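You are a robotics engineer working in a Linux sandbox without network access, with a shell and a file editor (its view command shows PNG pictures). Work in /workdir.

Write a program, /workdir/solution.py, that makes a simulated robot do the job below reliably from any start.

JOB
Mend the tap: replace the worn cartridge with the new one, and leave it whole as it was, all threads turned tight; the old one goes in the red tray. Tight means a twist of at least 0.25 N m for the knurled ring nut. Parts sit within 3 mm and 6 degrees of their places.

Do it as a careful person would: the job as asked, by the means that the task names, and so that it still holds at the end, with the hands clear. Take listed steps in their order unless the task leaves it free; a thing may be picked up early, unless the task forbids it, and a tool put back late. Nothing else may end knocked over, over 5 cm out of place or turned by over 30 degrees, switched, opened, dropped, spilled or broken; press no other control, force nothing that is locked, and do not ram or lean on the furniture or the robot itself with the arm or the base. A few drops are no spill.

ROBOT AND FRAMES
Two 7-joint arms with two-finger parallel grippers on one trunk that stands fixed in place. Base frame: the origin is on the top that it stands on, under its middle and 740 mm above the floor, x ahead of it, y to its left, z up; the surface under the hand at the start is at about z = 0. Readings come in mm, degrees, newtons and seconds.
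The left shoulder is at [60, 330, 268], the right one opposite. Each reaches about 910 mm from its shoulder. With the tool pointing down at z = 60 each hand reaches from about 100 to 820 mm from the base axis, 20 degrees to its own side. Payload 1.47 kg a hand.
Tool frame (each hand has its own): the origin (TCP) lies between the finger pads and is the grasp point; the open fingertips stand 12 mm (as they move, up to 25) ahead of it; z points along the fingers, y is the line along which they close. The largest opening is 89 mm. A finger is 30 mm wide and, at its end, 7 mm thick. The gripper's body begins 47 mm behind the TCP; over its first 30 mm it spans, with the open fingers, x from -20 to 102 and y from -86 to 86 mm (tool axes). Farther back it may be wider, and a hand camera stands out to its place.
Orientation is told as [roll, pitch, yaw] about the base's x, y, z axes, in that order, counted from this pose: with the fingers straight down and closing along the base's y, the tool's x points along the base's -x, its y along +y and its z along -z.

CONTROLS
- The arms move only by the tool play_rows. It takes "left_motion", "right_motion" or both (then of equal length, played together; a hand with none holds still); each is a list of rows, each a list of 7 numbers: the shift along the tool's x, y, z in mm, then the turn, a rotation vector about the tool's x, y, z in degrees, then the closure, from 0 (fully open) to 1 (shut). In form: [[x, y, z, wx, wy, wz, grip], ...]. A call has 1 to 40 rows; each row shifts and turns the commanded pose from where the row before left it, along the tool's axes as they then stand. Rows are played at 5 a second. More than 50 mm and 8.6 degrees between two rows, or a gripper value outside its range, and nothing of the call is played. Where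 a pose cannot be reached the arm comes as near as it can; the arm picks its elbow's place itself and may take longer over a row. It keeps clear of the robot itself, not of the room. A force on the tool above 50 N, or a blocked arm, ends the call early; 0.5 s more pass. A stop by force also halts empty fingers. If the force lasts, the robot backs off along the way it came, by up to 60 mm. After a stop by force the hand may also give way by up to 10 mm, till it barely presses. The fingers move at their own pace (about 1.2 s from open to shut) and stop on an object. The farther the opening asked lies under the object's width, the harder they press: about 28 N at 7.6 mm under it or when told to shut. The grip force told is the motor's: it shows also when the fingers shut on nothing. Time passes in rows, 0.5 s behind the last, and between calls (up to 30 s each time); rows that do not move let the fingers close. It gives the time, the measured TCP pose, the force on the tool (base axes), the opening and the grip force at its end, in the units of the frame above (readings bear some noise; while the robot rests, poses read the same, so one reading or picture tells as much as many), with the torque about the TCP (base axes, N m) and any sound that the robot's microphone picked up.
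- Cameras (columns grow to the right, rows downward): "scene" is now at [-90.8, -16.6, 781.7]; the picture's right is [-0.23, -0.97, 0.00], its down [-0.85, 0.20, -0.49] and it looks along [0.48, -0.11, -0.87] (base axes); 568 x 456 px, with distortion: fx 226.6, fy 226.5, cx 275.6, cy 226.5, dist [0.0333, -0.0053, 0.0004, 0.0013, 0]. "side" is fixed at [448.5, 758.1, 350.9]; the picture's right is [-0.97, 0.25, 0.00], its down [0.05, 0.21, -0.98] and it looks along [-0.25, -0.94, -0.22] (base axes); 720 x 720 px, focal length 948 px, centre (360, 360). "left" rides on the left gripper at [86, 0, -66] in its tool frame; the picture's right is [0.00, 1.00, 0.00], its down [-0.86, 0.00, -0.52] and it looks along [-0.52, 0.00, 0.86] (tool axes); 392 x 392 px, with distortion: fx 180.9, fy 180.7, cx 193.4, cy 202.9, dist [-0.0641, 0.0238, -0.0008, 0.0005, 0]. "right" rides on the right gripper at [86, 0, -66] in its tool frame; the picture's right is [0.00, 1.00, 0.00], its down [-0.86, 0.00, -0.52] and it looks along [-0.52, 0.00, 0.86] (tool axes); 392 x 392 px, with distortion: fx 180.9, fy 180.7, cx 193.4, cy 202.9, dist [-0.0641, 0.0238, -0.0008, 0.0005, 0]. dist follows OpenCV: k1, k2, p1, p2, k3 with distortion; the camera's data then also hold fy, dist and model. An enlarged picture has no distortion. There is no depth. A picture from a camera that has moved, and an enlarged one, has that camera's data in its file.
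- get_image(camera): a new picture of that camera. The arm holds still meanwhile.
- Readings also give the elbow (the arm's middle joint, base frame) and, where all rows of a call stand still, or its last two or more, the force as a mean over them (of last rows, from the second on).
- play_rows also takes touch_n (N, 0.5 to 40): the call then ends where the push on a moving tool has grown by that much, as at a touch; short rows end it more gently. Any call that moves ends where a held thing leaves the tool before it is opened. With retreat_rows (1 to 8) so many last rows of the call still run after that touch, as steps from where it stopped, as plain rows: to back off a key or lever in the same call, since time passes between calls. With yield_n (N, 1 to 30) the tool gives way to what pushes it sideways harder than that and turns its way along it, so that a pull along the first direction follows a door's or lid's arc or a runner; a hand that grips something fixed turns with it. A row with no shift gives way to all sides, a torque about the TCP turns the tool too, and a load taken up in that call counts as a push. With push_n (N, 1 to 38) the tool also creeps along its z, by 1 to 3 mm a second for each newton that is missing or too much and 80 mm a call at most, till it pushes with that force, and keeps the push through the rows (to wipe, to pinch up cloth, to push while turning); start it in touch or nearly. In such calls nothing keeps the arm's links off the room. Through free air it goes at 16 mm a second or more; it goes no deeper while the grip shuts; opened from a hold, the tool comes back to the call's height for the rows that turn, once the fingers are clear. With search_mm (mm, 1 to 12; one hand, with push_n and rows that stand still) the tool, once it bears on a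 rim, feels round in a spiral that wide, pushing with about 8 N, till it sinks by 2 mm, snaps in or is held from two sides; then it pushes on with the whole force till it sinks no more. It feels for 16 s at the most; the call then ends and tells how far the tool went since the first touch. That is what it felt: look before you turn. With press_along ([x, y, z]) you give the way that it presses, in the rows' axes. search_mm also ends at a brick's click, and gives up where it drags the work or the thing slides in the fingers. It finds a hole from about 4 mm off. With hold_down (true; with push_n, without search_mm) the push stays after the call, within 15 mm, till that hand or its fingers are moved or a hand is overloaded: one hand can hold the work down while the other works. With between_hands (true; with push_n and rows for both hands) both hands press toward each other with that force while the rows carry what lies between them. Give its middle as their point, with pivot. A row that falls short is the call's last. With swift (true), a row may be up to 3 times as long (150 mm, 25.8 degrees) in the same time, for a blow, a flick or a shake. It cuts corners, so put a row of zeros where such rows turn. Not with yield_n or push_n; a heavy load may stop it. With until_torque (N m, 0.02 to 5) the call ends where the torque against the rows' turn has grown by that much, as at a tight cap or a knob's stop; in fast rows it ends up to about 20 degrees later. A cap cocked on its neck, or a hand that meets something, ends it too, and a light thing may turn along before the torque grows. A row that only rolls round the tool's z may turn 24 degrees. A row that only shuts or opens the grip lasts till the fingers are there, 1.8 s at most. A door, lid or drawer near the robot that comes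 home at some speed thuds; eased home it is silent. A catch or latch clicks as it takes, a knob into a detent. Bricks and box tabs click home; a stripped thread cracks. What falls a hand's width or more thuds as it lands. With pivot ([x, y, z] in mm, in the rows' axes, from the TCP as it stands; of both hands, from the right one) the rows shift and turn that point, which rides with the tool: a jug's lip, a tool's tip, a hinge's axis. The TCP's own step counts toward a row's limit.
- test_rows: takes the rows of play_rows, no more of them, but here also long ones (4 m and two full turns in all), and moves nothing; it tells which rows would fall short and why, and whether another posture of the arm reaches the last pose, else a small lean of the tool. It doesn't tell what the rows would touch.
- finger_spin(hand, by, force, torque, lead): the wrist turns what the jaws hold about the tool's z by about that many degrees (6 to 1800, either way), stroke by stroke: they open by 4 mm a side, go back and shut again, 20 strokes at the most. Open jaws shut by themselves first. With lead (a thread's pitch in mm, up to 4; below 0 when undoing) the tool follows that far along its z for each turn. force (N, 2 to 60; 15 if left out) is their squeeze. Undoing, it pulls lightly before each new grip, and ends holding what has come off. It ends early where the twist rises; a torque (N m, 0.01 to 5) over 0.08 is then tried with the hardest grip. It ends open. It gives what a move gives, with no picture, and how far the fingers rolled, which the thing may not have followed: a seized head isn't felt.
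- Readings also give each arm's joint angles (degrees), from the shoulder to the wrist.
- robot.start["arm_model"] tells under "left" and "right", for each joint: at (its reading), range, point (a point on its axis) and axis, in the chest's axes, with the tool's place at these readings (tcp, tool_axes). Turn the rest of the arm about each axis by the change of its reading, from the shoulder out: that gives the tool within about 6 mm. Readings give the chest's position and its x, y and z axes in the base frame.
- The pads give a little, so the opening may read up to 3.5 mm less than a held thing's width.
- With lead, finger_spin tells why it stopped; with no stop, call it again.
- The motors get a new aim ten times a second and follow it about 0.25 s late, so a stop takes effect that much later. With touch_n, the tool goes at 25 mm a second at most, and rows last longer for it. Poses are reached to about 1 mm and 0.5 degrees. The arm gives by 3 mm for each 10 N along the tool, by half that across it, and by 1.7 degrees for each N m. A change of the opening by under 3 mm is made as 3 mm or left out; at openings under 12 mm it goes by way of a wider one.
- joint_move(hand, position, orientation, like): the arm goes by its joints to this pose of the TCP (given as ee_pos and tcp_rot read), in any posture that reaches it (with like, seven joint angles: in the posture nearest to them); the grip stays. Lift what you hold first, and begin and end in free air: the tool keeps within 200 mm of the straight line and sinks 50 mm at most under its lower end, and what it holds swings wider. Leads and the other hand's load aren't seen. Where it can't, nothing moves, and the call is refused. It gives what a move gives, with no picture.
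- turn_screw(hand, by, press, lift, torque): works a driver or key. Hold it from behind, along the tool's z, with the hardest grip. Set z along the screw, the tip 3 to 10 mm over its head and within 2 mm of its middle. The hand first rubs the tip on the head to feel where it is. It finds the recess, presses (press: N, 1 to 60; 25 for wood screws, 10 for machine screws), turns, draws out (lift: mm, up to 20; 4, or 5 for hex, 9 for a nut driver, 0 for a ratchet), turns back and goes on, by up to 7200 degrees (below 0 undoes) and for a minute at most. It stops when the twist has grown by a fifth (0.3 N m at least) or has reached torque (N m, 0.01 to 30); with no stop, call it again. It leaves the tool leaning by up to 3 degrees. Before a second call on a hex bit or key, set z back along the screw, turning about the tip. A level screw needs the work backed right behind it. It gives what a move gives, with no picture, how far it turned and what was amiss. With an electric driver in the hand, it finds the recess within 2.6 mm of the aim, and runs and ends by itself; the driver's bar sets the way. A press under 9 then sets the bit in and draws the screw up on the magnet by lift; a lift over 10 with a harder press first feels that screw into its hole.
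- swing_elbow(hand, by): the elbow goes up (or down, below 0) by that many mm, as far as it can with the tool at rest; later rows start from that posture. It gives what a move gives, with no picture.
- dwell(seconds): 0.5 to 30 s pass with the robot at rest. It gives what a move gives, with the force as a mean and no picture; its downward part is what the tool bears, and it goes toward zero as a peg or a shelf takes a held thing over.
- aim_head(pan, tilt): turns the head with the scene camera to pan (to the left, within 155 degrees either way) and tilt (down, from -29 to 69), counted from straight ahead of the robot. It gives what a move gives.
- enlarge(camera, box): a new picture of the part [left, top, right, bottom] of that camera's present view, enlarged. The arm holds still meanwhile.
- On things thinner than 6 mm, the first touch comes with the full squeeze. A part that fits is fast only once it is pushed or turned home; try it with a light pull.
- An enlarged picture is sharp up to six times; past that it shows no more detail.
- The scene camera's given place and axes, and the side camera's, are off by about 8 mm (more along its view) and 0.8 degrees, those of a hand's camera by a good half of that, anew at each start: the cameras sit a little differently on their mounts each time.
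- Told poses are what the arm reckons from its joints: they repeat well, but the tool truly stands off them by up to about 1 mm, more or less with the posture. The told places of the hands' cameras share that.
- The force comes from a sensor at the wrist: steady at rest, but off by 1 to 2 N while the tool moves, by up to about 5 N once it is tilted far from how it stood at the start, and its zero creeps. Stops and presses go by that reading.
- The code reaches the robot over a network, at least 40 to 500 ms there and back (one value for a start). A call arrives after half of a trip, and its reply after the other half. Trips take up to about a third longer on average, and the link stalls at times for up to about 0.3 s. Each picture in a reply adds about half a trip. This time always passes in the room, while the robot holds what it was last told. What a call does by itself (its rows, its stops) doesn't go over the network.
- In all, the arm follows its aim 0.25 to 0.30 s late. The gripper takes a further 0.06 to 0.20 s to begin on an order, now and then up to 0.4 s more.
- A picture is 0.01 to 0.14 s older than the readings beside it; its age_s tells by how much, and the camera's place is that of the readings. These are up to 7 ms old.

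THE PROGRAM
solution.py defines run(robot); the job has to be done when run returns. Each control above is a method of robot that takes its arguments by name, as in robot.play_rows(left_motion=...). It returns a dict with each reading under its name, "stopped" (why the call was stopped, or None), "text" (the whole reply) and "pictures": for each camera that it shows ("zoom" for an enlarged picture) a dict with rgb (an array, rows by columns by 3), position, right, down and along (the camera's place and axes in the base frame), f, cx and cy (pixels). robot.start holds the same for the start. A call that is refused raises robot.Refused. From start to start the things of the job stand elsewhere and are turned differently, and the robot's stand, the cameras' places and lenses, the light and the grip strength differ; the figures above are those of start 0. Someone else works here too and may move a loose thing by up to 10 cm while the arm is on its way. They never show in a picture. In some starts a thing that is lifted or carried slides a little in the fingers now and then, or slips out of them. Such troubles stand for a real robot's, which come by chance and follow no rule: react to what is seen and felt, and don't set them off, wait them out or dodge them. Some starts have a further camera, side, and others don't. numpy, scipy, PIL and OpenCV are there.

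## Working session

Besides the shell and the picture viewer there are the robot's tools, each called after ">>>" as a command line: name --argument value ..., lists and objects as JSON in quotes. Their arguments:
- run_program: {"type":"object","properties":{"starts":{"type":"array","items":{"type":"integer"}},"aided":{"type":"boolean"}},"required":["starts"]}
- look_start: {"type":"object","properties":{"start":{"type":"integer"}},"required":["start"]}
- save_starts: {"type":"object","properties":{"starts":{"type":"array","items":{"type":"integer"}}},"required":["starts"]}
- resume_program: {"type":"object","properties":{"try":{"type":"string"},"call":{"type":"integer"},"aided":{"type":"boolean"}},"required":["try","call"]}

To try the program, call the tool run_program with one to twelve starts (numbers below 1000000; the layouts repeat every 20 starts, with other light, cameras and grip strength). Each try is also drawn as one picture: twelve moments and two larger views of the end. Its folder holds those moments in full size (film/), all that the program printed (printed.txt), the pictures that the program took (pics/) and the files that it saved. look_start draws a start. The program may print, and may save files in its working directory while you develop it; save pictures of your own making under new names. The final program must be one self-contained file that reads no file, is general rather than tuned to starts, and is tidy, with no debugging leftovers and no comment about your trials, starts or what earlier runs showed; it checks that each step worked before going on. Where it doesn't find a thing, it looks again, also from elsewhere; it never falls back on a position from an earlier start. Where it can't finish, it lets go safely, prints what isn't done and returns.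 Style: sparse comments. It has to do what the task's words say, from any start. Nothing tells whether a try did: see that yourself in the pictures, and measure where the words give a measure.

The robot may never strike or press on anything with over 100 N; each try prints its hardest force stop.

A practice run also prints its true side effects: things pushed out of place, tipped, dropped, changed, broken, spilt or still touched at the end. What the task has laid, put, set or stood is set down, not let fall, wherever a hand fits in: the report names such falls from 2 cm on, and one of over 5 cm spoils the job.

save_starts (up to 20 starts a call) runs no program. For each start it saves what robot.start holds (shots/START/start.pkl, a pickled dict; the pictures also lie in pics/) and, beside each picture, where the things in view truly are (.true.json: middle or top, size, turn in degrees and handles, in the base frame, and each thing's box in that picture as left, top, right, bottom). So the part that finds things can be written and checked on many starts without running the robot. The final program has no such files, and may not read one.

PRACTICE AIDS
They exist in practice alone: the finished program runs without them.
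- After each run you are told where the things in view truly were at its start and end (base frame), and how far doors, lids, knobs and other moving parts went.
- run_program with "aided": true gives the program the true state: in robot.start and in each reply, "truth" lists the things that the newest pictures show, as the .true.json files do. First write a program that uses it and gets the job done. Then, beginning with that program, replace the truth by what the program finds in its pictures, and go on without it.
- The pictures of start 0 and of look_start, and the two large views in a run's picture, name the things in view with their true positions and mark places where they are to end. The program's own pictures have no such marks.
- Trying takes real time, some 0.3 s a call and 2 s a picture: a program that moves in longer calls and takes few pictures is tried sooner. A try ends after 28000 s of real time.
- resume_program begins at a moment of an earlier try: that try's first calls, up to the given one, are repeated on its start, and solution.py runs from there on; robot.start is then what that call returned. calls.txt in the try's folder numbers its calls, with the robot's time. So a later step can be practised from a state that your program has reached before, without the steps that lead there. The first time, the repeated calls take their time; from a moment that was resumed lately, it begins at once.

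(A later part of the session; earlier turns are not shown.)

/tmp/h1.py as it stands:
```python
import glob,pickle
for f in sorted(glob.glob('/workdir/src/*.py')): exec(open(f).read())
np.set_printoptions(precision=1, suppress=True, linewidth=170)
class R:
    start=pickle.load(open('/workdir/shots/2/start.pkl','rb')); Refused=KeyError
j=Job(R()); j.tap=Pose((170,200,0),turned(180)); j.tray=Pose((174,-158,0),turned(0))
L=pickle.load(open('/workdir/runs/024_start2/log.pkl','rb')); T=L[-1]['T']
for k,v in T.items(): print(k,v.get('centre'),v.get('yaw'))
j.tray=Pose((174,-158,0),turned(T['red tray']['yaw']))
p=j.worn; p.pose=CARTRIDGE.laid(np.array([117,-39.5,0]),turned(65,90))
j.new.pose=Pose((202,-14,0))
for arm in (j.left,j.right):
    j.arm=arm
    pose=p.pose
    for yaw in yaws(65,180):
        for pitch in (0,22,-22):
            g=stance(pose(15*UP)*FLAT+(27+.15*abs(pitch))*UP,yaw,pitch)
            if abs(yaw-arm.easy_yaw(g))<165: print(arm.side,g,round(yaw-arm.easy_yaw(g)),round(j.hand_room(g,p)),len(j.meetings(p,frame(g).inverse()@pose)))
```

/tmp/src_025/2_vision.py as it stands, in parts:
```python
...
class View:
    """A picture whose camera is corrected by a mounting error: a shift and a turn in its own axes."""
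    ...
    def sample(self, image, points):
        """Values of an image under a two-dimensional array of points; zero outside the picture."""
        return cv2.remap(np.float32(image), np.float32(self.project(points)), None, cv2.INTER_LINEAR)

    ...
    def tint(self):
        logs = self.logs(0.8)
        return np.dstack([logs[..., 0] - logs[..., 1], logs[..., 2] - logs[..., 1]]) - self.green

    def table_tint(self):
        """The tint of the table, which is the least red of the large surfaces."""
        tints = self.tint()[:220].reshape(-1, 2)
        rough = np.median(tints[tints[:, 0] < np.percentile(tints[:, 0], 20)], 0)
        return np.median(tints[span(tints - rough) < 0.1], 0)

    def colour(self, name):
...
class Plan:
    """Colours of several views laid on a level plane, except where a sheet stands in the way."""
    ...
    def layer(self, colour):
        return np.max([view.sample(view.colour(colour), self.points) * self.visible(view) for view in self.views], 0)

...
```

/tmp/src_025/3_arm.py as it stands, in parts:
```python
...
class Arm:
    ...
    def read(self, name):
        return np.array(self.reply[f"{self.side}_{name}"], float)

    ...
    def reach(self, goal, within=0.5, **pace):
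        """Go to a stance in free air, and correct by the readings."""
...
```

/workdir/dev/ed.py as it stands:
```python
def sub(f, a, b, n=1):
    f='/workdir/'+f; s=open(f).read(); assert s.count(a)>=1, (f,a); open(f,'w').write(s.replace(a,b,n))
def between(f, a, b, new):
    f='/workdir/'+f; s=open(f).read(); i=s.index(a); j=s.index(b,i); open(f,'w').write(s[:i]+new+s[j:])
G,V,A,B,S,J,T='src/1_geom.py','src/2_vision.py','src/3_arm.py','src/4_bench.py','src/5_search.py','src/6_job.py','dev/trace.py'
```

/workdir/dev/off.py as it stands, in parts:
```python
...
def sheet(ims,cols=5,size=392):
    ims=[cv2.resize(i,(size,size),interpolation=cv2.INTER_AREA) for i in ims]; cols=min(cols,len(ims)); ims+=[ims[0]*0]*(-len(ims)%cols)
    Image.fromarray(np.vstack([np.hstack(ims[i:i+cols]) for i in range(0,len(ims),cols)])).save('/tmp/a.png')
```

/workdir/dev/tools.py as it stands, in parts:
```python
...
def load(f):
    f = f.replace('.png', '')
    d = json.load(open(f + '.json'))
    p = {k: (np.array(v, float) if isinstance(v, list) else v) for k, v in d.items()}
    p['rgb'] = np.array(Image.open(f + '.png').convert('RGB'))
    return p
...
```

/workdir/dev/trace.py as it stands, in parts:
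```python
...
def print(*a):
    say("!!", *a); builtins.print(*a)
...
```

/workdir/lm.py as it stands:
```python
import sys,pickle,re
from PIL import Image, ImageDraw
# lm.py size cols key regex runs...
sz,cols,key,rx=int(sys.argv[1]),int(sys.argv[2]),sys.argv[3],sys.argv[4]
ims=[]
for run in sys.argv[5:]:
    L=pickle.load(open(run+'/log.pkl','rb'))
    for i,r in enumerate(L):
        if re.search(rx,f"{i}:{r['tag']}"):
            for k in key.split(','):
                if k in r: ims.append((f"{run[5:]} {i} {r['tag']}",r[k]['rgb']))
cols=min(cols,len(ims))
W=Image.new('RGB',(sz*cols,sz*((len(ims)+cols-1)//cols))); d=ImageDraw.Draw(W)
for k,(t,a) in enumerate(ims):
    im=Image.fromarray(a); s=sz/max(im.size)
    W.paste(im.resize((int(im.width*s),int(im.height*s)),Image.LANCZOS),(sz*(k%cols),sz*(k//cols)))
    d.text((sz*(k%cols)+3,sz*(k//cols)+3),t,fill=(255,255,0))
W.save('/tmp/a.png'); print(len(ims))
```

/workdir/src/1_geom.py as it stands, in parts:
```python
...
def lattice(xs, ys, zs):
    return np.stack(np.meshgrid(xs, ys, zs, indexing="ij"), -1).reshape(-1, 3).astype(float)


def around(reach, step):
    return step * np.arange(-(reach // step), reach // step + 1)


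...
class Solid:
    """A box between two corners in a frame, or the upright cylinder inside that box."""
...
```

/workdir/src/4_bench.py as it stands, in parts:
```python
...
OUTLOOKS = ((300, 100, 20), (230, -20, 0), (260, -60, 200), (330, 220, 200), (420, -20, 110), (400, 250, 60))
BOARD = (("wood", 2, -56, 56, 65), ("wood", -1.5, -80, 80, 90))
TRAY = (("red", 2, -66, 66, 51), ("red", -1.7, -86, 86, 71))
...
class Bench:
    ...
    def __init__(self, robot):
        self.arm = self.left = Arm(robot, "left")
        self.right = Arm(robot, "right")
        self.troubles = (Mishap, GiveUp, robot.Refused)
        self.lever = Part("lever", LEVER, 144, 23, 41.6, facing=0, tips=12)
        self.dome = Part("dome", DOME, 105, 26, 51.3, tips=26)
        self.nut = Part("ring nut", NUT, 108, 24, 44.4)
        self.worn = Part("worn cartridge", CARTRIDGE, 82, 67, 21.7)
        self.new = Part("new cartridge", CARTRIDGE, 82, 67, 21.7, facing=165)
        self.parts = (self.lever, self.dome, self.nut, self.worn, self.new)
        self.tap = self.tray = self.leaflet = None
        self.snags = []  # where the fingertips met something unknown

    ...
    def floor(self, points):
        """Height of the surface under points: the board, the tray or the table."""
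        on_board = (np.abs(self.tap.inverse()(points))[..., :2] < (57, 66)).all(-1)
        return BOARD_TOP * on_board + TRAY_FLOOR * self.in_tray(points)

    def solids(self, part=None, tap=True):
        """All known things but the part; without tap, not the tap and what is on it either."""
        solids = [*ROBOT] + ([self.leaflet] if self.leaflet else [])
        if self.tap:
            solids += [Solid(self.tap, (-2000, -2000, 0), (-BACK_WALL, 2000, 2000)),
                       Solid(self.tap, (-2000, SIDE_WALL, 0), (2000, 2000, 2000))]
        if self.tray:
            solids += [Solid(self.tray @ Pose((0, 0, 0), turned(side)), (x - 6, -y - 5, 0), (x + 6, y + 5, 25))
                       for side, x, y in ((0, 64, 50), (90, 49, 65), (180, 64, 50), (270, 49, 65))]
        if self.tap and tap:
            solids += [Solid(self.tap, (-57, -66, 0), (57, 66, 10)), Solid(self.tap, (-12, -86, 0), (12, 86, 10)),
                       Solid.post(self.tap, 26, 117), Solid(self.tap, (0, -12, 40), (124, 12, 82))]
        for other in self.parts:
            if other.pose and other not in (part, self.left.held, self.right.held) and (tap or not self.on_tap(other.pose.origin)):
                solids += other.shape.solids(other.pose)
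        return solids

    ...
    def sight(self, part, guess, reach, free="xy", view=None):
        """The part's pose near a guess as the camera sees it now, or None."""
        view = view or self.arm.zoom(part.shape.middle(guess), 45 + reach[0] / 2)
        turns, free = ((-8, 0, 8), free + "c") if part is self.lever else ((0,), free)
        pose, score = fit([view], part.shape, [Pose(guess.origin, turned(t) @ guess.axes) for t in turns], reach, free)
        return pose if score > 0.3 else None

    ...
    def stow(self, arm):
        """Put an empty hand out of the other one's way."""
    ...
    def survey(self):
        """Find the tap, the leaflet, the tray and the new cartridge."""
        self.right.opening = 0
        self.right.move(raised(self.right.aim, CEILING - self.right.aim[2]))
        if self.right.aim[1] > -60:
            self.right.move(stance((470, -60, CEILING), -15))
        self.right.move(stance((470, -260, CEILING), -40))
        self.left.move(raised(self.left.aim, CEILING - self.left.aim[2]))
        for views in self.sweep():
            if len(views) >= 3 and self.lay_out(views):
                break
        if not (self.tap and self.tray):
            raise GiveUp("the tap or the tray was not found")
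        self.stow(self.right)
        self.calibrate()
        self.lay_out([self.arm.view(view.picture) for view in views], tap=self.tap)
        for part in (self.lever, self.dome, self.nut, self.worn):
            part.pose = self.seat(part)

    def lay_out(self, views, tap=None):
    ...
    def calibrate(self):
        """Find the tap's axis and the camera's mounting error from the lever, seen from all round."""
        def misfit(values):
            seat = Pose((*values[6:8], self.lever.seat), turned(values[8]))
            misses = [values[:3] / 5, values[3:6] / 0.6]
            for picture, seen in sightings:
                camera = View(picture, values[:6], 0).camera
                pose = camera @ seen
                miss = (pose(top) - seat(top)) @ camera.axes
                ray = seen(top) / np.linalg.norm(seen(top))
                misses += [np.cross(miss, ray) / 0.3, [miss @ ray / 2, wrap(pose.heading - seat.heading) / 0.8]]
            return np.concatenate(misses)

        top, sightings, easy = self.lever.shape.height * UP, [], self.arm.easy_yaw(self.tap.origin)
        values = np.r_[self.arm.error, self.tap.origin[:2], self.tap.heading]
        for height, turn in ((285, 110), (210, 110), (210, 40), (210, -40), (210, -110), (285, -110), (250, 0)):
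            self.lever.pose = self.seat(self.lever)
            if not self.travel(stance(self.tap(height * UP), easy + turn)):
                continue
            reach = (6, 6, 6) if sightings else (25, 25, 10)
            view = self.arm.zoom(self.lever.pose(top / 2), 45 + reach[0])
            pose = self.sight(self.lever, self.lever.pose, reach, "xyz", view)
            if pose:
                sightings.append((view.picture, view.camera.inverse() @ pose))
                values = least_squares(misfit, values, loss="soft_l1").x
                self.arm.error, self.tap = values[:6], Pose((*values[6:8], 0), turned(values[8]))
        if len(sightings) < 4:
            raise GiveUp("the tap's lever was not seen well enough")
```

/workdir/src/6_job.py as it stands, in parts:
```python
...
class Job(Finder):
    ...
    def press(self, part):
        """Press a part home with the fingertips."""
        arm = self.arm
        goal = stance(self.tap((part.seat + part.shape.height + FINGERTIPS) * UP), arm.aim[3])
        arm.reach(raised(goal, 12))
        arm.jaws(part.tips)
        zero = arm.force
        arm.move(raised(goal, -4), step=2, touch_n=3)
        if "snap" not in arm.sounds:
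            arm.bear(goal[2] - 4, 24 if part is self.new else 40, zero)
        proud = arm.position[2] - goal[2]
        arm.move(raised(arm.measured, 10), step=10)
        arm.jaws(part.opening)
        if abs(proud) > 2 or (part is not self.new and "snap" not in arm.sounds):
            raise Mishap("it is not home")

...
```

```bash
cd /workdir && sed -n '115,123p;139,147p;163,169p' runs/026_start41/log.txt | cut -c1-260; grep -h "lay_out" runs/02[0-6]_*/log.txt | grep -o "tap (array(\[[^)]*), -\?[0-9]*) \[[^]]*\]" | awk -F'), ' '{print $2}' | sort | uniq -c | sort -k2 -n | awk '{print $2}' | sort | uniq -c; ls runs/026_start45/pics; cat dev/lm.py
```

```text
    inspect dome hold [ -0.5  -0.4 -25.8] -59.7 err [ 1.4 -0.4  0.2] 
    bear  to 130.8 dF [-2.2  4.2 17.6] #374 t=558 at l [220.8 149.1 132.1 135.   -0.5  -0.1] F=[-2.   4.3 17.1] w=50.4 
    release dome #376 t=561 at l [220.5 150.3 131.9 135.   -0.7  -0.1] F=[ 0.1 -0.2 -0.2] w=70.9 
   #384 play_rows ['heard: snap']
      bear  to 158.9 dF [-2.4  3.5 13.3] #384 t=573 at l [220.3 149.4 160.3 135.    0.3  -0.1] F=[-2.2  3.4 13.1] w=38.0 
   #385 play_rows ['stopped in row 2 (left hand): the held thing left the tool; the commanded pose is now the measured one']
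    press RAISED Mishap('it is not home') #387 t=577 at l [220.6 149.2 170.  135.    0.3  -0.1] F=[ 0.1 -0.3 -0.4] w=69.9 []
!! dome: it is not home
      stow  right [ 470.2 -355.   330.4  -40.     0.     0.2] q [   9.   -13.7  -11.   114.2   -2.5   79.1 -141.2] left [219.9 149.6 205.5 135.    0.4  -0.1] q [ 43.6 -48.5   4.3 159.3   3.4  68.8   0.2] right [ 470.2 -355.   330.4  -40.     0.     0.2] q [   
    inspect dome hold [ -0.3  -0.1 -26.2] 45.1 err [ 0.8 -0.7  0. ] 
    bear  to 131.2 dF [-4.4  5.  18.4] #422 t=616 at l [220.8 149.3 132.3 135.    0.3  -0.1] F=[-4.5  5.  18. ] w=50.4 
    release dome #424 t=619 at l [220.7 149.4 131.8 135.    0.1   0. ] F=[-0.2 -0.2 -0.2] w=70.9 
   #433 play_rows ['heard: snap']
      bear  to 158.9 dF [-3.1  2.8 14.6] #433 t=632 at l [221.2 149.4 160.3 135.    0.5   0.1] F=[-3.   2.8 14.2] w=37.2 
   #434 play_rows ['stopped in row 2 (left hand): the held thing left the tool; the commanded pose is now the measured one']
    press RAISED Mishap('it is not home') #436 t=635 at l [221.3 149.3 170.6 135.    0.6   0.1] F=[-0.1 -0.1 -0.3] w=69.9 []
!! dome: it is not home
      stow  right [ 470.2 -355.   330.4  -40.     0.     0.2] q [   9.   -13.7  -11.   114.2   -2.5   79.1 -141.2] left [221.7 149.7 204.8 135.    0.7   0.1] q [ 42.2 -48.6   5.1 159.5   4.2  68.4  -1. ] right [ 470.2 -355.   330.4  -40.     0.     0.2] q [   
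    inspect dome hold [ -1.   -0.3 -26. ] 45.1 err [0.5 0.1 0. ] 
    bear  to 131.0 dF [-2.4  4.3 17.3] #466 t=670 at l [220.1 149.8 132.  135.    0.2   0. ] F=[-2.4  4.1 17. ] w=50.7 
    release dome #468 t=673 at l [220.1 150.1 132.2 135.    0.    0. ] F=[ 0.1 -0.2 -0.3] w=70.9 
   #476 play_rows ['heard: snap']
      bear  to 158.9 dF [-4.6  4.4 17.7] #476 t=685 at l [220.5 149.5 163.1 134.9   0.2  -0.1] F=[-4.7  4.1 17.6] w=21.7 
    press dome #478 t=688 at l [220.  149.8 172.7 134.9   0.2  -0.3] F=[-0.2 -0.2 -0.4] w=70.5 
      sight dome [0.48] [220.5 149.6 105. ] -179.9 err [ 0.5 -0.4 -0. ] 
      8 -180)
      1 150)
      6 174)
     11 179)
     39 180)
000_left.json
000_left.png
000_right.json
000_right.png
000_scene.json
000_scene.png
000_side.json
000_side.png
009_left.json
009_left.png
014_left.json
014_left.png
019_left.json
019_left.pngcat: dev/lm.py: No such file or directory
```

```bash
cd /workdir && for r in runs/026_start4[0-46-9] runs/020_*; do grep -B3 "press dome\|press lever\|press new" $r/log.txt | grep "      bear" | sed 's/.*to \([0-9.]*\) dF \(\[[^]]*\]\).*at l \[ *[^ ]* *[^ ]* *\([0-9.]*\).*w=\(.*\)/\1 \2 z\3 w\4/' | tr '\n' '|'; echo; done; ls dev; grep -n "433\|432\|431\|430\|429" runs/026_start41/calls.txt | cut -c1-250
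```

```text
180.8 [-3.6  5.2 24.8] z184.7 w3.0 |158.9 [-5.4  5.2 20. ] z162.3 w26.2 |192.0 [-4.6  4.9 21. ] z196.1 w12.9 |
180.8 [-5.4  5.2 25.9] z184.5 w0.0 |158.9 [-4.6  4.4 17.7] z163.1 w21.7 |192.0 [-5.8  5.9 22.6] z196.8 w12.3 |
180.8 [-3.1  2.1 26.9] z185.6 w3.6 |
180.8 [-2.6  5.2 27.3] z184.3 w0.0 |192.0 [-4.1  6.2 26.1] z196.1 w12.0 |
180.8 [-3.9  4.6 25.5] z184.7 w0.0 |158.9 [-6.3  6.7 28.9] z162.2 w29.2 |192.0 [-4.7  3.8 22.8] z196.6 w12.1 |
180.8 [-2.8  4.6 24.9] z184.6 w4.8 |158.9 [-5.1  5.8 22.6] z162.9 w24.4 |192.0 [-5.2  4.8 30.9] z196.4 w12.4 |
180.8 [-5.5  4.7 27.6] z184.4 w0.0 |158.9 [-3.1  7.8 30.3] z163. w22.4 |192.0 [-1.2 13.5 34.9] z196. w5.6 |
180.8 [-5.   1.5 27.5] z184.1 w4.8 |192.0 [-6.9  2.7 22.1] z195.7 w12.8 |
180.8 [-6.7  3.9 25.3] z185. w0.0 |158.9 [-7.1  4.3 18.1] z162.9 w26.8 |192.0 [-6.   2.9 22.1] z197.1 w12.3 |



      bear  to 180.8 dF [-3.   4.9 25.8] #261 t=483 at [171.1 149.5 184.3 -28.6  -0.2] F=[-2.9  4.5 25.8] w=0.0 |      bear  to 158.9 dF [-5.7  7.3 24.8] #401 t=762 at [170.1 148.8 162.7 120.1   0.2] F=[-6.5  6.5 24.8] w=24.8 |      bear  to 192.0 dF [-2.3  4.2 23.4] #449 t=844 at [170.5 148.2 196.1 178.4   0.1] F=[-2.7  3.2 23.2] w=11.5 |

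      bear  to 180.8 dF [-3.2  4.5 26.3] #259 t=379 at [171.4 147.7 184.9  27.7   0. ] F=[-2.9  4.5 26.3] w=4.7 |      bear  to 192.0 dF [-2.6  8.8 29.3] #411 t=626 at [170.3 150.6 196.4 178.8   0.1] F=[-2.   9.  29.1] w=8.1 |
      bear  to 180.8 dF [-3.5  4.3 26.8] #261 t=381 at [221.6 147.9 184.6  14.1  -0.4] F=[-2.9  3.2 26.6] w=4.1 |      bear  to 158.9 dF [-5.1  5.7 22.8] #415 t=614 at [220.8 149.  162.8 134.8   0.2] F=[-4.5  4.9 22.8] w=22.4 |      bear  to 192.0 dF [-5.5  4.1 31.9] #464 t=678 at [219.2 149.7 196.2 177.9   0.2] F=[-5.1  3.4 31.4] w=12.0 |

      bear  to 180.8 dF [-6.8  3.8 24.3] #266 t=380 at [271.7 249.5 184.7  29.3  -0.4] F=[-7.4  4.4 25.2] w=0.0 |      bear  to 158.9 dF [-4.8  3.  23. ] #405 t=591 at [271.5 250.2 162.6 165.1   0.5] F=[-5.5  3.3 23.9] w=24.8 |      bear  to 192.0 dF [-7.1  1.9 26. ] #452 t=653 at [270.4 249.3 196.4 178.7   0.4] F=[-7.7  1.9 26.7] w=12.4 |
      bear  to 180.8 dF [-5.1  4.5 26.7] #288 t=445 at [321.8 150.5 184.3  -0.3  -0.5] F=[-4.9  4.3 26.8] w=0.0 |      bear  to 158.9 dF [-3.9  2.9 16.8] #429 t=678 at [321.9 148.6 162.2 149.7   0.2] F=[-3.4  2.9 17.1] w=27.5 |      bear  to 192.0 dF [-6.7  4.9 25.3] #471 t=735 at [320.1 150.  196.4 179.6   0.3] F=[-6.3  5.  25.7] w=11.9 |
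a1.py
a2.py
a3.py
calib.py
drop.py
e1.py
e2.py
e3.py
e4.py
e5.py
e6.py
e7.py
e8.py
e9.py
ed.py
feas.py
flip.py
lib.py
off.py
tools.py
trace.py
world.py
300:300 429.8 s play_rows
301:301 431.4 s play_rows
302:302 433.6 s play_rows
429:429 626.5 s play_rows
430:430 627.7 s play_rows
431:431 628.9 s play_rows
432:432 630.2 s play_rows
433:433 631.9 s play_rows
```

```bash
cd /workdir && python3 -c "
from PIL import Image
import numpy as np
ims=[np.array(Image.open(f'runs/026_start45/pics/{n}_left.png').convert('RGB')) for n in ('009','014','019')]
Image.fromarray(np.hstack(ims)).save('/tmp/a.png')"
```

```text
(no output)
```

View /tmp/a.png

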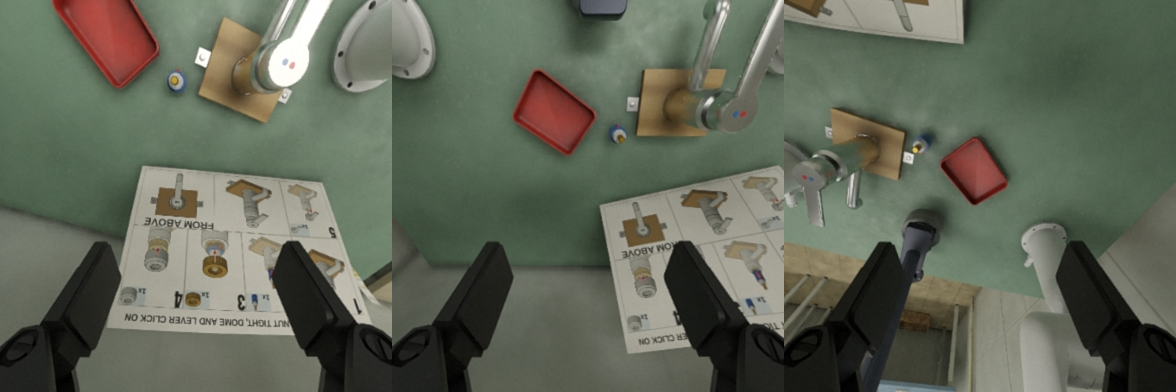

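```bash
cd /workdir && cat > /tmp/m1.py <<'EOF'
exec(open('/workdir/dev/off.py').read())
L=pickle.load(open('/workdir/runs/026_start45/log.pkl','rb'))
V=[View(r['pic'],r['error'],L[-1]['green'] if L[-1]['green'] is not None else 0) for r in L]
print(L[-1]['green'],[v.table_tint() for v in V])
ims=[]
for v in V:
    im=v.picture['rgb'].copy(); im[v.colour('wood')]=(255,255,0); im[v.colour('table')]=(0,90,0); im[v.colour('blue')]=(0,0,255); ims.append(im)
p=Plan(V,15).layer('wood'); ims.append(np.uint8(255*np.dstack([p[40:110,180:250]]*3)))
sheet(ims,4,330)
t=V[1].tint(); np.set_printoptions(precision=2); print(t[80:130:10,255:300:10].reshape(-1,2).T)
EOF
python3 /tmp/m1.py
```

```text
[-0.2 -0.2] [array([0., 0.], dtype=float32), array([-0., -0.], dtype=float32), array([-0., -0.], dtype=float32)]
[[ 0.3   0.31  0.31  0.34  0.3   0.34  0.35  0.36  0.36  0.33  0.32  0.31  0.36  0.37  0.31  0.33  0.33  0.38  0.36  0.24  0.37  0.38  0.37  0.36  0.14]
 [-0.13 -0.15 -0.16 -0.22 -0.14 -0.16 -0.17 -0.17 -0.27 -0.19 -0.15 -0.17 -0.25 -0.32 -0.25 -0.18 -0.21 -0.3  -0.3  -0.15 -0.24 -0.24 -0.3  -0.28 -0.12]]
```

View /tmp/a.png

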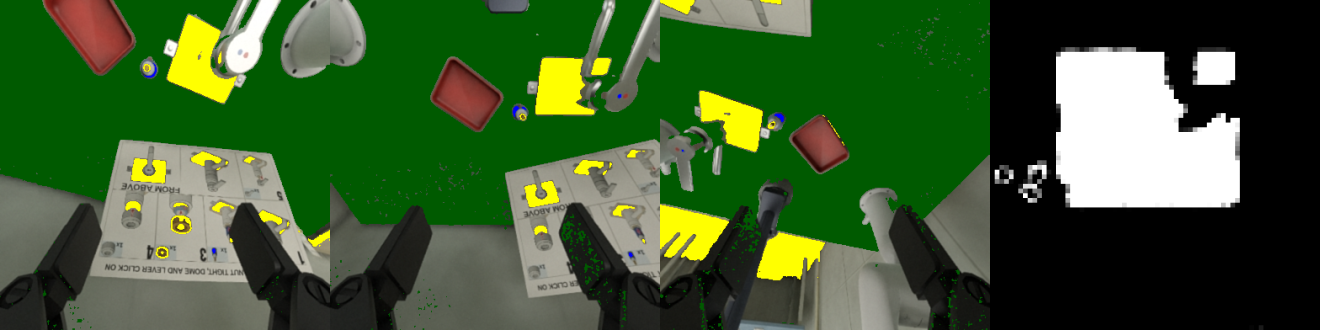

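```bash
cd /workdir && cat > /tmp/m2.py <<'EOF'
exec(open('/workdir/dev/off.py').read())
ims=[]
for run in sorted(glob.glob('/workdir/runs/026_*'))+sorted(glob.glob('/workdir/runs/025_*')):
    L=pickle.load(open(run+'/log.pkl','rb')); g=L[-1]['green']; T=L[2]['T']
    err=next((r['error'] for r in L if not r['tag'].startswith('survey')),np.zeros(6))
    V=[View(r['pic'],err,g) for r in L[:3]]
    c=np.array([*T['chrome dome']['centre'][:2],15]); pts=c+lattice(around(100,1),around(100,1),[0]).reshape(201,201,3)
    im=np.dstack([v.sample(v.colour('wood'),pts) for v in V]); a=im.max(2)>.5
    xs=np.where(a.sum(1)>40)[0]-100; ys=np.where(a.sum(0)>40)[0]-100
    print(run[-11:],xs.min(),xs.max(),ys.min(),ys.max(),err); ims.append(np.uint8(255*im))
sheet(ims,9,140)
EOF
python3 /tmp/m2.py
```

```text
026_start40 -58 55 -73 69 [ 0.7  2.3 -2.6 -0.3 -0.1 -0. ]
026_start41 -55 56 -72 70 [ 6.1 -1.5  1.6 -0.1 -0.2 -0.3]
026_start42 -53 60 -75 68 [-2.9 -5.2  1.9 -0.1 -0.3 -0.1]
026_start43 -56 57 -74 72 [ 1.7 -0.6 -2.2  0.1 -0.3 -0.1]
026_start44 -59 55 -71 70 [ 0.8  3.8 -1.4  0.   0.3  0.2]
026_start45 -69 64 -75 79 [0. 0. 0. 0. 0. 0.]
026_start46 -57 56 -74 69 [-1.1 -0.4  4.3  0.3  0.1  0.1]
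026_start47 -57 55 -72 71 [ 0.9 -2.  -0.7 -0.   0.1  0. ]
026_start48 -57 55 -75 70 [ 1.2 -6.7 -1.4 -0.  -0.2 -0.4]
026_start49 -57 56 -72 70 [ 2.7 -1.1  2.2 -0.3  0.7  0. ]
025_start10 -55 57 -73 72 [-2.3 -2.8 -2.3 -0.1 -0.1 -0. ]
025_start13 -57 56 -72 71 [ 1.4 -1.1  0.7 -0.3 -0.2 -0.2]
025_start14 -55 56 -73 69 [-4.2 -3.1 -6.4 -0.5  0.2  0.2]
/025_start2 -58 55 -73 70 [  7.3  -2.6 -12.6  -0.1   0.2  -0.2]
/025_start3 -55 58 -73 70 [ 3.8 -2.5 -0.2  0.1  0.  -0.1]
/025_start4 -58 55 -71 70 [-2.3 -0.7  4.3 -0.2 -0.1  0.1]
/025_start5 -54 61 -71 71 [-0.1 -3.2 -2.9 -0.5 -0.  -0.1]
/025_start7 -56 58 -71 71 [ 3.5 -4.4 -1.1 -0.3  0.3  0.1]
```

View /tmp/a.png

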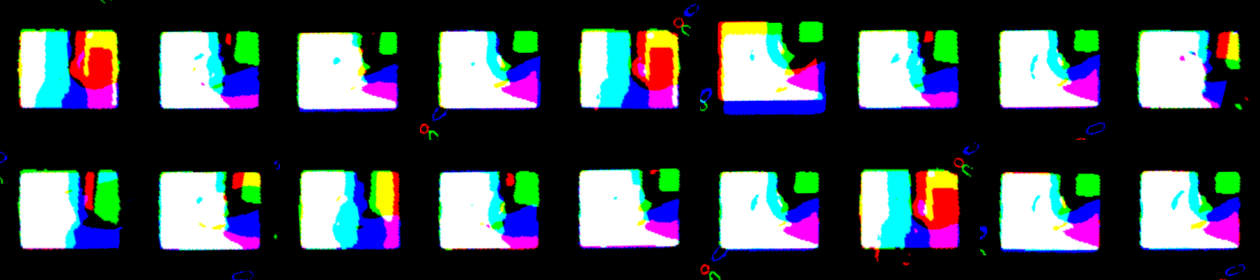

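```bash
cd /workdir && cat > /tmp/e4.py <<'EOF'
exec(open('/workdir/dev/ed.py').read())
sub(B,'BOARD = (("wood", 2, -56, 56, 65), ("wood", -1.5, -80, 80, 90))','BOARD = (("wood", 2, -56, 56, 71), ("wood", -1.5, -90, 90, 105))')
sub(B,'< (57, 66))','< (56, 71))')
sub(B,'Solid(self.tap, (-57, -66, 0), (57, 66, 10))','Solid(self.tap, (-56, -71, 0), (56, 71, 10))')
sub(B,'105, 26, 51.3, tips=26)','105, 26, 51.3, tips=23)')
sub(B,'''        self.stow(self.right)
        self.calibrate()
''','''        self.calibrate()
        self.stow(self.right)
''')
sub(J,'''        if abs(proud) > 2 or (part is not self.new and "snap" not in arm.sounds):
''','''        if proud > 2 or not (proud > -2 if part is self.new else "snap" in arm.sounds):
''')
EOF
python3 /tmp/e4.py; cat > /tmp/m3.py <<'EOF'
exec(open('/tmp/h1.py').read().split("L=pickle")[0])
rng=np.random.default_rng(0)
for run in sorted(glob.glob('/workdir/runs/026_*'))+sorted(glob.glob('/workdir/runs/025_*'))+sorted(glob.glob('/workdir/runs/020_*'))[:10]:
    L=pickle.load(open(run+'/log.pkl','rb')); g=L[-1]['green']; T=L[2]['T']; out=[]
    for k in range(3):
        V=[View(r['pic'],rng.normal(size=6)*[4,4,5,.5,.5,.5]*(k>0),g) for r in L[:3]]
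        j.tap=j.tray=j.leaflet=j.new.pose=None; j.lay_out(V)
        e=lambda p,n: np.int32((p.origin-T[n]['centre'])[:2]).tolist() if p and n in T else None
        out.append(f"{j.tap and round(j.tap.heading)} {e(j.tap,'chrome dome')} {e(j.tray,'red tray')} {e(j.new.pose,'new cartridge')} {bool(j.leaflet)}")
    print(run[-11:],' | '.join(out),flush=True)
EOF
python3 /tmp/m3.py
```

```text
026_start40 180 [-2, -2] [0, -1] [-6, -12] True | 180 [0, -2] [0, -1] [-2, -10] True | 180 [-4, -10] [-1, 0] [2, 0] True
026_start41 180 [2, -4] [0, -5] [-10, -5] True | 180 [9, -4] [13, 17] [-1, -2] True | 180 [6, 0] [1, -3] [-7, -1] True
026_start42 180 [3, -6] [1, -5] [-2, 11] True | 180 [7, -1] [3, -23] [-2, 3] True | 180 [0, -8] [3, -33] [-4, 7] True
026_start43 180 [2, -2] [1, -3] [-1, -9] True | 180 [7, -12] [7, -5] [3, -17] True | 180 [6, 0] [0, -3] [-1, -5] True
026_start44 180 [-2, -6] [0, -4] [-13, -9] True | 180 [-4, -22] [8, -40] [-9, -1] True | 180 [-4, -8] [18, 6] [-1, -15] True
026_start45 180 [6, 0] [-2, -2] [14, 0] True | 180 [-8, -4] [-10, -11] [2, -10] True | 180 [-5, -5] [-4, 2] [6, 8] True
026_start46 180 [0, 0] [0, -7] [-9, 0] True | 180 [4, -10] [0, -7] [-13, 4] True | 180 [10, -6] [11, -38] [7, 0] True
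026_start47 180 [0, -2] [0, -3] [-1, -9] True | 180 [2, -4] [2, -7] [-3, -1] True | 180 [4, -4] [4, -5] [-3, -13] True
026_start48 180 [4, -6] [3, 1] [3, -8] True | 180 [6, -12] [-1, 21] [-5, -4] True | 162 [2, -12] [1, 21] [-5, -4] True
026_start49 180 [0, -10] [4, -20] [-9, -11] True | 180 [0, -6] [2, -10] [-9, -11] True | 180 [4, -10] [4, 10] [-1, -15] True
025_start10 180 [2, -4] [1, 2] [-1, -10] True | 180 [1, -10] [0, 3] [0, -13] True | 180 [3, 1] [-1, 1] [-2, -6] True
025_start13 180 [0, 0] [0, -1] [-10, -2] True | 180 [4, -6] [4, 2] [-2, 0] True | 180 [0, -1] [-3, 0] [-10, 2] True
025_start14 180 [2, -6] [-1, -1] [-3, 8] True | 180 [0, -10] [-3, -4] [-15, 4] True | 180 [-6, -10] [13, -3] [-23, 0] True
/025_start2 180 [8, -12] [3, -1] [2, 2] True | 180 [12, -24] [-2, 25] [6, 6] True | 180 [2, -18] [-7, 9] [-2, -10] True
/025_start3 180 [3, -4] [3, -3] [-1, -9] True | 180 [-2, -10] [-5, -7] [-17, -13] True | 180 [7, -9] [1, -27] [-5, -13] True
/025_start4 180 [0, 0] [2, -2] [-9, -5] True | 180 [-2, -2] [0, -6] [-9, -7] True | 180 [-4, 4] [15, 19] [-11, -3] True
/025_start5 180 [6, 0] [0, 0] [8, -4] True | 180 [4, -2] [0, 0] [6, -8] True | 180 [8, -2] [4, 0] [6, -4] True
/025_start7 180 [2, -4] [-4, -2] [-1, -9] True | 180 [8, -10] [10, -9] [-3, 11] True | 180 [6, -22] [-12, 3] [1, -1] True
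/020_start0 180 [-2, -2] [1, -2] [-6, -12] True | 180 [-1, -4] [1, -2] [0, -8] True | 180 [-2, -6] [-1, -4] [-6, -16] True
/020_start1 180 [4, -6] [1, 1] [-13, 1] True | 180 [8, -2] [11, 24] [5, 2] True | 180 [2, -2] [-1, 1] [-13, 1] True
/020_start2 180 [8, -12] [2, 0] [0, 2] True | 180 [8, -8] [3, 0] [2, 6] True | 180 [10, -14] [3, -3] [6, 2] True
/020_start3 180 [3, -4] [3, -3] [-1, -9] True | 180 [8, -12] [7, -9] [-7, -5] True | 180 [8, -8] [3, 0] [3, -3] True
/020_start4 180 [0, 0] [2, -4] [-9, -5] True | 180 [6, -2] [-4, -15] [-13, -1] True | 180 [-2, 0] [-14, -22] [7, -5] True
/020_start5 180 [6, -2] [0, 0] [10, -4] True | 180 [10, -6] [4, -2] [10, -4] True | 180 [4, -18] [12, 12] [7, -18] True
/020_start6 180 [4, -6] [0, -2] [-1, 5] True | 180 [4, -6] [5, -2] [-5, 5] True | 180 [2, 2] [0, 0] [-13, 9] True
/020_start7 180 [2, -4] [-2, -3] [-1, -8] True | 180 [5, 1] [10, 9] [1, -5] True | 180 [3, 0] [-10, -5] [-2, -6] True
/020_start8 180 [-2, -10] [0, -1] [15, -8] True | 180 [6, -22] [3, -4] [27, -20] True | 180 [0, -14] [-1, 0] [11, -14] True
/020_start9 180 [0, -6] [2, 0] [-5, -7] True | 180 [-2, -6] [0, 0] [-9, -7] True | 180 [-2, -2] [0, 0] [-7, -7] True
```

```bash
cd /workdir && cat > /tmp/e5.py <<'EOF'
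exec(open('/workdir/dev/ed.py').read())
sub(B,'turns, free = ((-8, 0, 8), free + "c")','turns, free = (around(max(8, reach[0]), 8), free + "c")')
sub(B,'else (25, 25, 10)','else (35, 35, 10)')
EOF
python3 /tmp/e5.py; ./mk dev/trace.py
```

```text
(no output)
```

>>> run_program --starts '[45,41,50,51,52,53,54,55,56,57,58,59]' --aided true

```text
start 45: the program ran to its end; ended at 629 s after 440 calls; force stops 0; side effects: none; picture: runs/027_start45/film.png
truly, at the start (base frame, mm): new cartridge middle [218.0, 40.0, 39.0], turned -81.0 degrees; chrome dome middle [170.0, 150.0, 122.0], turned -90.0 degrees; mixer lever middle [136.0, 150.0, 158.0], turned -90.0 degrees; worn cartridge middle [168.0, 150.0, 121.0], turned -90.0 degrees; scrap top [188.0, -78.0, 4.0], turned -126.0 degrees; leaflet middle [435.0, 241.0, 133.0], turned -76.0 degrees; red tray middle [188.0, -78.0, 13.0], turned -126.0 degrees
truly, at the end (base frame, mm): new cartridge middle [168.0, 150.0, 121.0], turned -93.0 degrees; chrome dome middle [170.0, 150.0, 122.0], turned -14.0 degrees; mixer lever middle [137.0, 150.0, 158.0], turned -90.0 degrees; worn cartridge middle [184.0, -81.0, 43.0], turned -102.0 degrees; scrap top [188.0, -78.0, 4.0], turned -126.0 degrees; red tray middle [188.0, -78.0, 13.0], turned -126.0 degrees

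start 41: the program ran to its end; ended at 617 s after 418 calls; force stops 0; side effects: none; picture: runs/027_start41/film.png
truly, at the start (base frame, mm): new cartridge middle [393.0, 35.0, 39.0], turned 47.0 degrees; chrome dome middle [220.0, 150.0, 122.0], turned -90.0 degrees; mixer lever middle [186.0, 150.0, 158.0], turned -90.0 degrees; worn cartridge middle [218.0, 150.0, 121.0], turned -90.0 degrees; scrap top [271.0, -191.0, 4.0], turned -107.0 degrees; leaflet middle [462.0, 320.0, 133.0], turned -106.0 degrees; red tray middle [271.0, -191.0, 13.0], turned -107.0 degrees
truly, at the end (base frame, mm): new cartridge middle [219.0, 150.0, 121.0], turned -90.0 degrees; chrome dome middle [220.0, 150.0, 122.0], turned 166.0 degrees; mixer lever middle [187.0, 151.0, 158.0], turned -91.0 degrees; worn cartridge middle [270.0, -195.0, 43.0], turned -82.0 degrees; scrap top [271.0, -191.0, 4.0], turned -107.0 degrees; red tray middle [271.0, -191.0, 13.0], turned -107.0 degrees

start 50: the program ran to its end; ended at 795 s after 457 calls; force stops 0; side effects: none; picture: runs/027_start50/film.png
truly, at the start (base frame, mm): new cartridge middle [319.0, 210.0, 39.0], turned 103.0 degrees; chrome dome middle [220.0, 200.0, 122.0], turned -90.0 degrees; mixer lever middle [186.0, 200.0, 158.0], turned -90.0 degrees; scrap top [165.0, -12.0, 4.0], turned -103.0 degrees; leaflet middle [512.0, 223.0, 133.0], turned -85.0 degrees; red tray middle [165.0, -12.0, 13.0], turned -103.0 degrees
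truly, at the end (base frame, mm): new cartridge middle [218.0, 200.0, 121.0], turned -91.0 degrees; chrome dome middle [220.0, 200.0, 122.0], turned -90.0 degrees; mixer lever middle [186.0, 201.0, 158.0], turned -91.0 degrees; worn cartridge middle [164.0, -13.0, 43.0], turned -88.0 degrees; scrap top [165.0, -12.0, 4.0], turned -103.0 degrees; red tray middle [165.0, -12.0, 13.0], turned -103.0 degrees

start 51: the program ran to its end; ended at 740 s after 453 calls; force stops 0; side effects: none; picture: runs/027_start51/film.png
truly, at the start (base frame, mm): new cartridge middle [353.0, 4.0, 39.0], turned -16.0 degrees; chrome dome middle [270.0, 100.0, 122.0], turned -90.0 degrees; mixer lever middle [236.0, 100.0, 158.0], turned -90.0 degrees; worn cartridge middle [268.0, 100.0, 121.0], turned -90.0 degrees; scrap top [339.0, -123.0, 4.0], turned 143.0 degrees; red tray middle [339.0, -123.0, 13.0], turned 143.0 degrees; leaflet middle [536.0, 139.0, 133.0], turned -90.0 degrees
truly, at the end (base frame, mm): new cartridge middle [269.0, 100.0, 121.0], turned -91.0 degrees; chrome dome middle [270.0, 100.0, 122.0], turned -90.0 degrees; mixer lever middle [237.0, 100.0, 158.0], turned -89.0 degrees; worn cartridge middle [340.0, -122.0, 43.0], turned -164.0 degrees; scrap top [339.0, -123.0, 4.0], turned 143.0 degrees; red tray middle [339.0, -123.0, 13.0], turned 143.0 degrees; leaflet middle [536.0, 139.0, 133.0], turned -90.0 degrees

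start 52: the program ran to its end; ended at 737 s after 423 calls; force stops 0; side effects: none; picture: runs/027_start52/film.png
truly, at the start (base frame, mm): new cartridge middle [191.0, -41.0, 39.0], turned 149.0 degrees; chrome dome middle [170.0, 100.0, 122.0], turned -90.0 degrees; mixer lever middle [136.0, 100.0, 158.0], turned -90.0 degrees; scrap top [142.0, -165.0, 4.0], turned -109.0 degrees; leaflet middle [386.0, 137.0, 133.0], turned -72.0 degrees; red tray middle [142.0, -165.0, 13.0], turned -109.0 degrees
truly, at the end (base frame, mm): new cartridge middle [169.0, 100.0, 121.0], turned -91.0 degrees; chrome dome middle [170.0, 100.0, 122.0], turned -90.0 degrees; mixer lever middle [137.0, 100.0, 158.0], turned -91.0 degrees; worn cartridge middle [138.0, -168.0, 43.0], turned -79.0 degrees; scrap top [142.0, -165.0, 4.0], turned -109.0 degrees; red tray middle [142.0, -165.0, 13.0], turned -109.0 degrees; leaflet middle [386.0, 137.0, 133.0], turned -72.0 degrees

start 53: the program ran to its end; ended at 833 s after 455 calls; force stops 0; side effects: none; picture: runs/027_start53/film.png
truly, at the start (base frame, mm): new cartridge middle [346.0, -12.0, 39.0], turned -111.0 degrees; chrome dome middle [270.0, 100.0, 122.0], turned -90.0 degrees; mixer lever middle [236.0, 100.0, 158.0], turned -90.0 degrees; worn cartridge middle [268.0, 100.0, 121.0], turned -90.0 degrees; scrap top [188.0, -111.0, 4.0], turned -136.0 degrees; leaflet middle [494.0, 219.0, 133.0], turned -86.0 degrees; red tray middle [188.0, -111.0, 13.0], turned -136.0 degrees
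truly, at the end (base frame, mm): new cartridge middle [269.0, 100.0, 121.0], turned -91.0 degrees; chrome dome middle [270.0, 100.0, 122.0], turned -75.0 degrees; mixer lever middle [236.0, 100.0, 158.0], turned -89.0 degrees; worn cartridge middle [186.0, -113.0, 43.0], turned -118.0 degrees; scrap top [188.0, -111.0, 4.0], turned -136.0 degrees; red tray middle [188.0, -111.0, 13.0], turned -136.0 degrees
dome: it is not held as it should be
dome: stopped in row 1 (left hand): the held thing left the tool; the commanded pose is now the measured one

start 54: the program ran to its end; ended at 687 s after 439 calls; force stops 0; side effects: none; picture: runs/027_start54/film.png
truly, at the start (base frame, mm): new cartridge middle [231.0, 4.0, 39.0], turned 93.0 degrees; chrome dome middle [220.0, 150.0, 122.0], turned -90.0 degrees; mixer lever middle [186.0, 150.0, 158.0], turned -90.0 degrees; scrap top [129.0, -37.0, 4.0], turned -2.0 degrees; leaflet middle [487.0, 345.0, 133.0], turned -111.0 degrees; red tray middle [129.0, -37.0, 13.0], turned -2.0 degrees
truly, at the end (base frame, mm): new cartridge middle [219.0, 150.0, 121.0], turned -90.0 degrees; chrome dome middle [220.0, 150.0, 122.0], turned -89.0 degrees; mixer lever middle [187.0, 151.0, 158.0], turned -91.0 degrees; worn cartridge middle [126.0, -39.0, 43.0], turned -65.0 degrees; scrap top [129.0, -37.0, 4.0], turned -2.0 degrees; red tray middle [129.0, -37.0, 13.0], turned -2.0 degrees

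start 55: the program ran to its end; ended at 732 s after 451 calls; force stops 0; side effects: none; picture: runs/027_start55/film.png
truly, at the start (base frame, mm): new cartridge middle [111.0, -1.0, 39.0], turned 177.0 degrees; chrome dome middle [170.0, 150.0, 122.0], turned -90.0 degrees; mixer lever middle [136.0, 150.0, 158.0], turned -90.0 degrees; worn cartridge middle [168.0, 150.0, 121.0], turned -90.0 degrees; scrap top [164.0, -161.0, 4.0], turned -80.0 degrees; leaflet middle [423.0, 205.0, 133.0], turned -78.0 degrees; contact glue tube middle [490.0, 660.0, 75.0], turned -99.0 degrees
truly, at the end (base frame, mm): new cartridge middle [168.0, 150.0, 121.0], turned -91.0 degrees; chrome dome middle [170.0, 150.0, 122.0], turned -89.0 degrees; mixer lever middle [136.0, 151.0, 158.0], turned -91.0 degrees; worn cartridge middle [160.0, -165.0, 43.0], turned -106.0 degrees; scrap top [164.0, -161.0, 4.0], turned -80.0 degrees; red tray middle [164.0, -161.0, 13.0], turned -80.0 degrees

start 56: the program ran to its end; ended at 695 s after 427 calls; force stops 0; side effects: none; picture: runs/027_start56/film.png
truly, at the start (base frame, mm): new cartridge middle [344.0, 221.0, 39.0], turned 32.0 degrees; chrome dome middle [220.0, 150.0, 122.0], turned -90.0 degrees; mixer lever middle [186.0, 150.0, 158.0], turned -90.0 degrees; scrap top [271.0, -38.0, 4.0], turned 109.0 degrees; leaflet middle [504.0, 164.0, 133.0], turned -97.0 degrees; red tray middle [271.0, -38.0, 13.0], turned 109.0 degrees; contact glue tube middle [540.0, 660.0, 75.0], turned -99.0 degrees
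truly, at the end (base frame, mm): new cartridge middle [219.0, 150.0, 121.0], turned -91.0 degrees; chrome dome middle [220.0, 150.0, 122.0], turned -89.0 degrees; mixer lever middle [186.0, 150.0, 158.0], turned -90.0 degrees; worn cartridge middle [272.0, -42.0, 43.0], turned -45.0 degrees; scrap top [271.0, -38.0, 4.0], turned 109.0 degrees; red tray middle [271.0, -38.0, 13.0], turned 109.0 degrees; leaflet middle [504.0, 164.0, 133.0], turned -97.0 degrees

start 57: the program ran to its end; ended at 696 s after 466 calls; force stops 0; side effects: none; picture: runs/027_start57/film.png
truly, at the start (base frame, mm): new cartridge middle [256.0, -1.0, 39.0], turned -72.0 degrees; chrome dome middle [170.0, 150.0, 122.0], turned -90.0 degrees; mixer lever middle [136.0, 150.0, 158.0], turned -90.0 degrees; scrap top [104.0, -128.0, 4.0], turned -153.0 degrees; leaflet middle [426.0, 158.0, 133.0], turned -82.0 degrees; contact glue tube middle [490.0, 660.0, 75.0], turned -99.0 degrees
truly, at the end (base frame, mm): new cartridge middle [169.0, 150.0, 121.0], turned -91.0 degrees; chrome dome middle [170.0, 150.0, 122.0], turned -90.0 degrees; mixer lever middle [137.0, 150.0, 158.0], turned -89.0 degrees; worn cartridge middle [103.0, -130.0, 43.0], turned -114.0 degrees; scrap top [104.0, -128.0, 4.0], turned -153.0 degrees; red tray middle [104.0, -128.0, 13.0], turned -153.0 degrees

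start 58: the program ran to its end; ended at 847 s after 450 calls; force stops 0; side effects: none; picture: runs/027_start58/film.png
truly, at the start (base frame, mm): new cartridge middle [285.0, 145.0, 39.0], turned 39.0 degrees; chrome dome middle [170.0, 150.0, 122.0], turned -90.0 degrees; mixer lever middle [136.0, 150.0, 158.0], turned -90.0 degrees; worn cartridge middle [168.0, 150.0, 121.0], turned -90.0 degrees; scrap top [151.0, -81.0, 4.0], turned 59.0 degrees; leaflet middle [467.0, 330.0, 133.0], turned -78.0 degrees; contact glue tube middle [490.0, 660.0, 75.0], turned -99.0 degrees; red tray middle [151.0, -81.0, 13.0], turned 59.0 degrees
truly, at the end (base frame, mm): new cartridge middle [169.0, 150.0, 121.0], turned -91.0 degrees; chrome dome middle [170.0, 150.0, 122.0], turned 16.0 degrees; mixer lever middle [137.0, 150.0, 158.0], turned -89.0 degrees; worn cartridge middle [149.0, -82.0, 43.0], turned -77.0 degrees; scrap top [151.0, -81.0, 4.0], turned 59.0 degrees; red tray middle [151.0, -81.0, 13.0], turned 59.0 degrees

start 59: the program ran to its end; ended at 676 s after 479 calls; force stops 0; side effects: none; picture: runs/027_start59/film.png
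truly, at the start (base frame, mm): new cartridge middle [358.0, -27.0, 39.0], turned 162.0 degrees; chrome dome middle [270.0, 100.0, 122.0], turned -90.0 degrees; mixer lever middle [236.0, 100.0, 158.0], turned -90.0 degrees; worn cartridge middle [268.0, 100.0, 121.0], turned -90.0 degrees; scrap top [241.0, -130.0, 4.0], turned -61.0 degrees; red tray middle [241.0, -130.0, 13.0], turned -61.0 degrees; leaflet middle [561.0, 157.0, 133.0], turned -88.0 degrees
truly, at the end (base frame, mm): new cartridge middle [269.0, 100.0, 121.0], turned -91.0 degrees; chrome dome middle [270.0, 100.0, 122.0], turned 157.0 degrees; mixer lever middle [237.0, 99.0, 158.0], turned -89.0 degrees; worn cartridge middle [241.0, -131.0, 43.0], turned -173.0 degrees; scrap top [241.0, -130.0, 4.0], turned -61.0 degrees; red tray middle [241.0, -130.0, 13.0], turned -61.0 degrees
dome: it is not where it was
```

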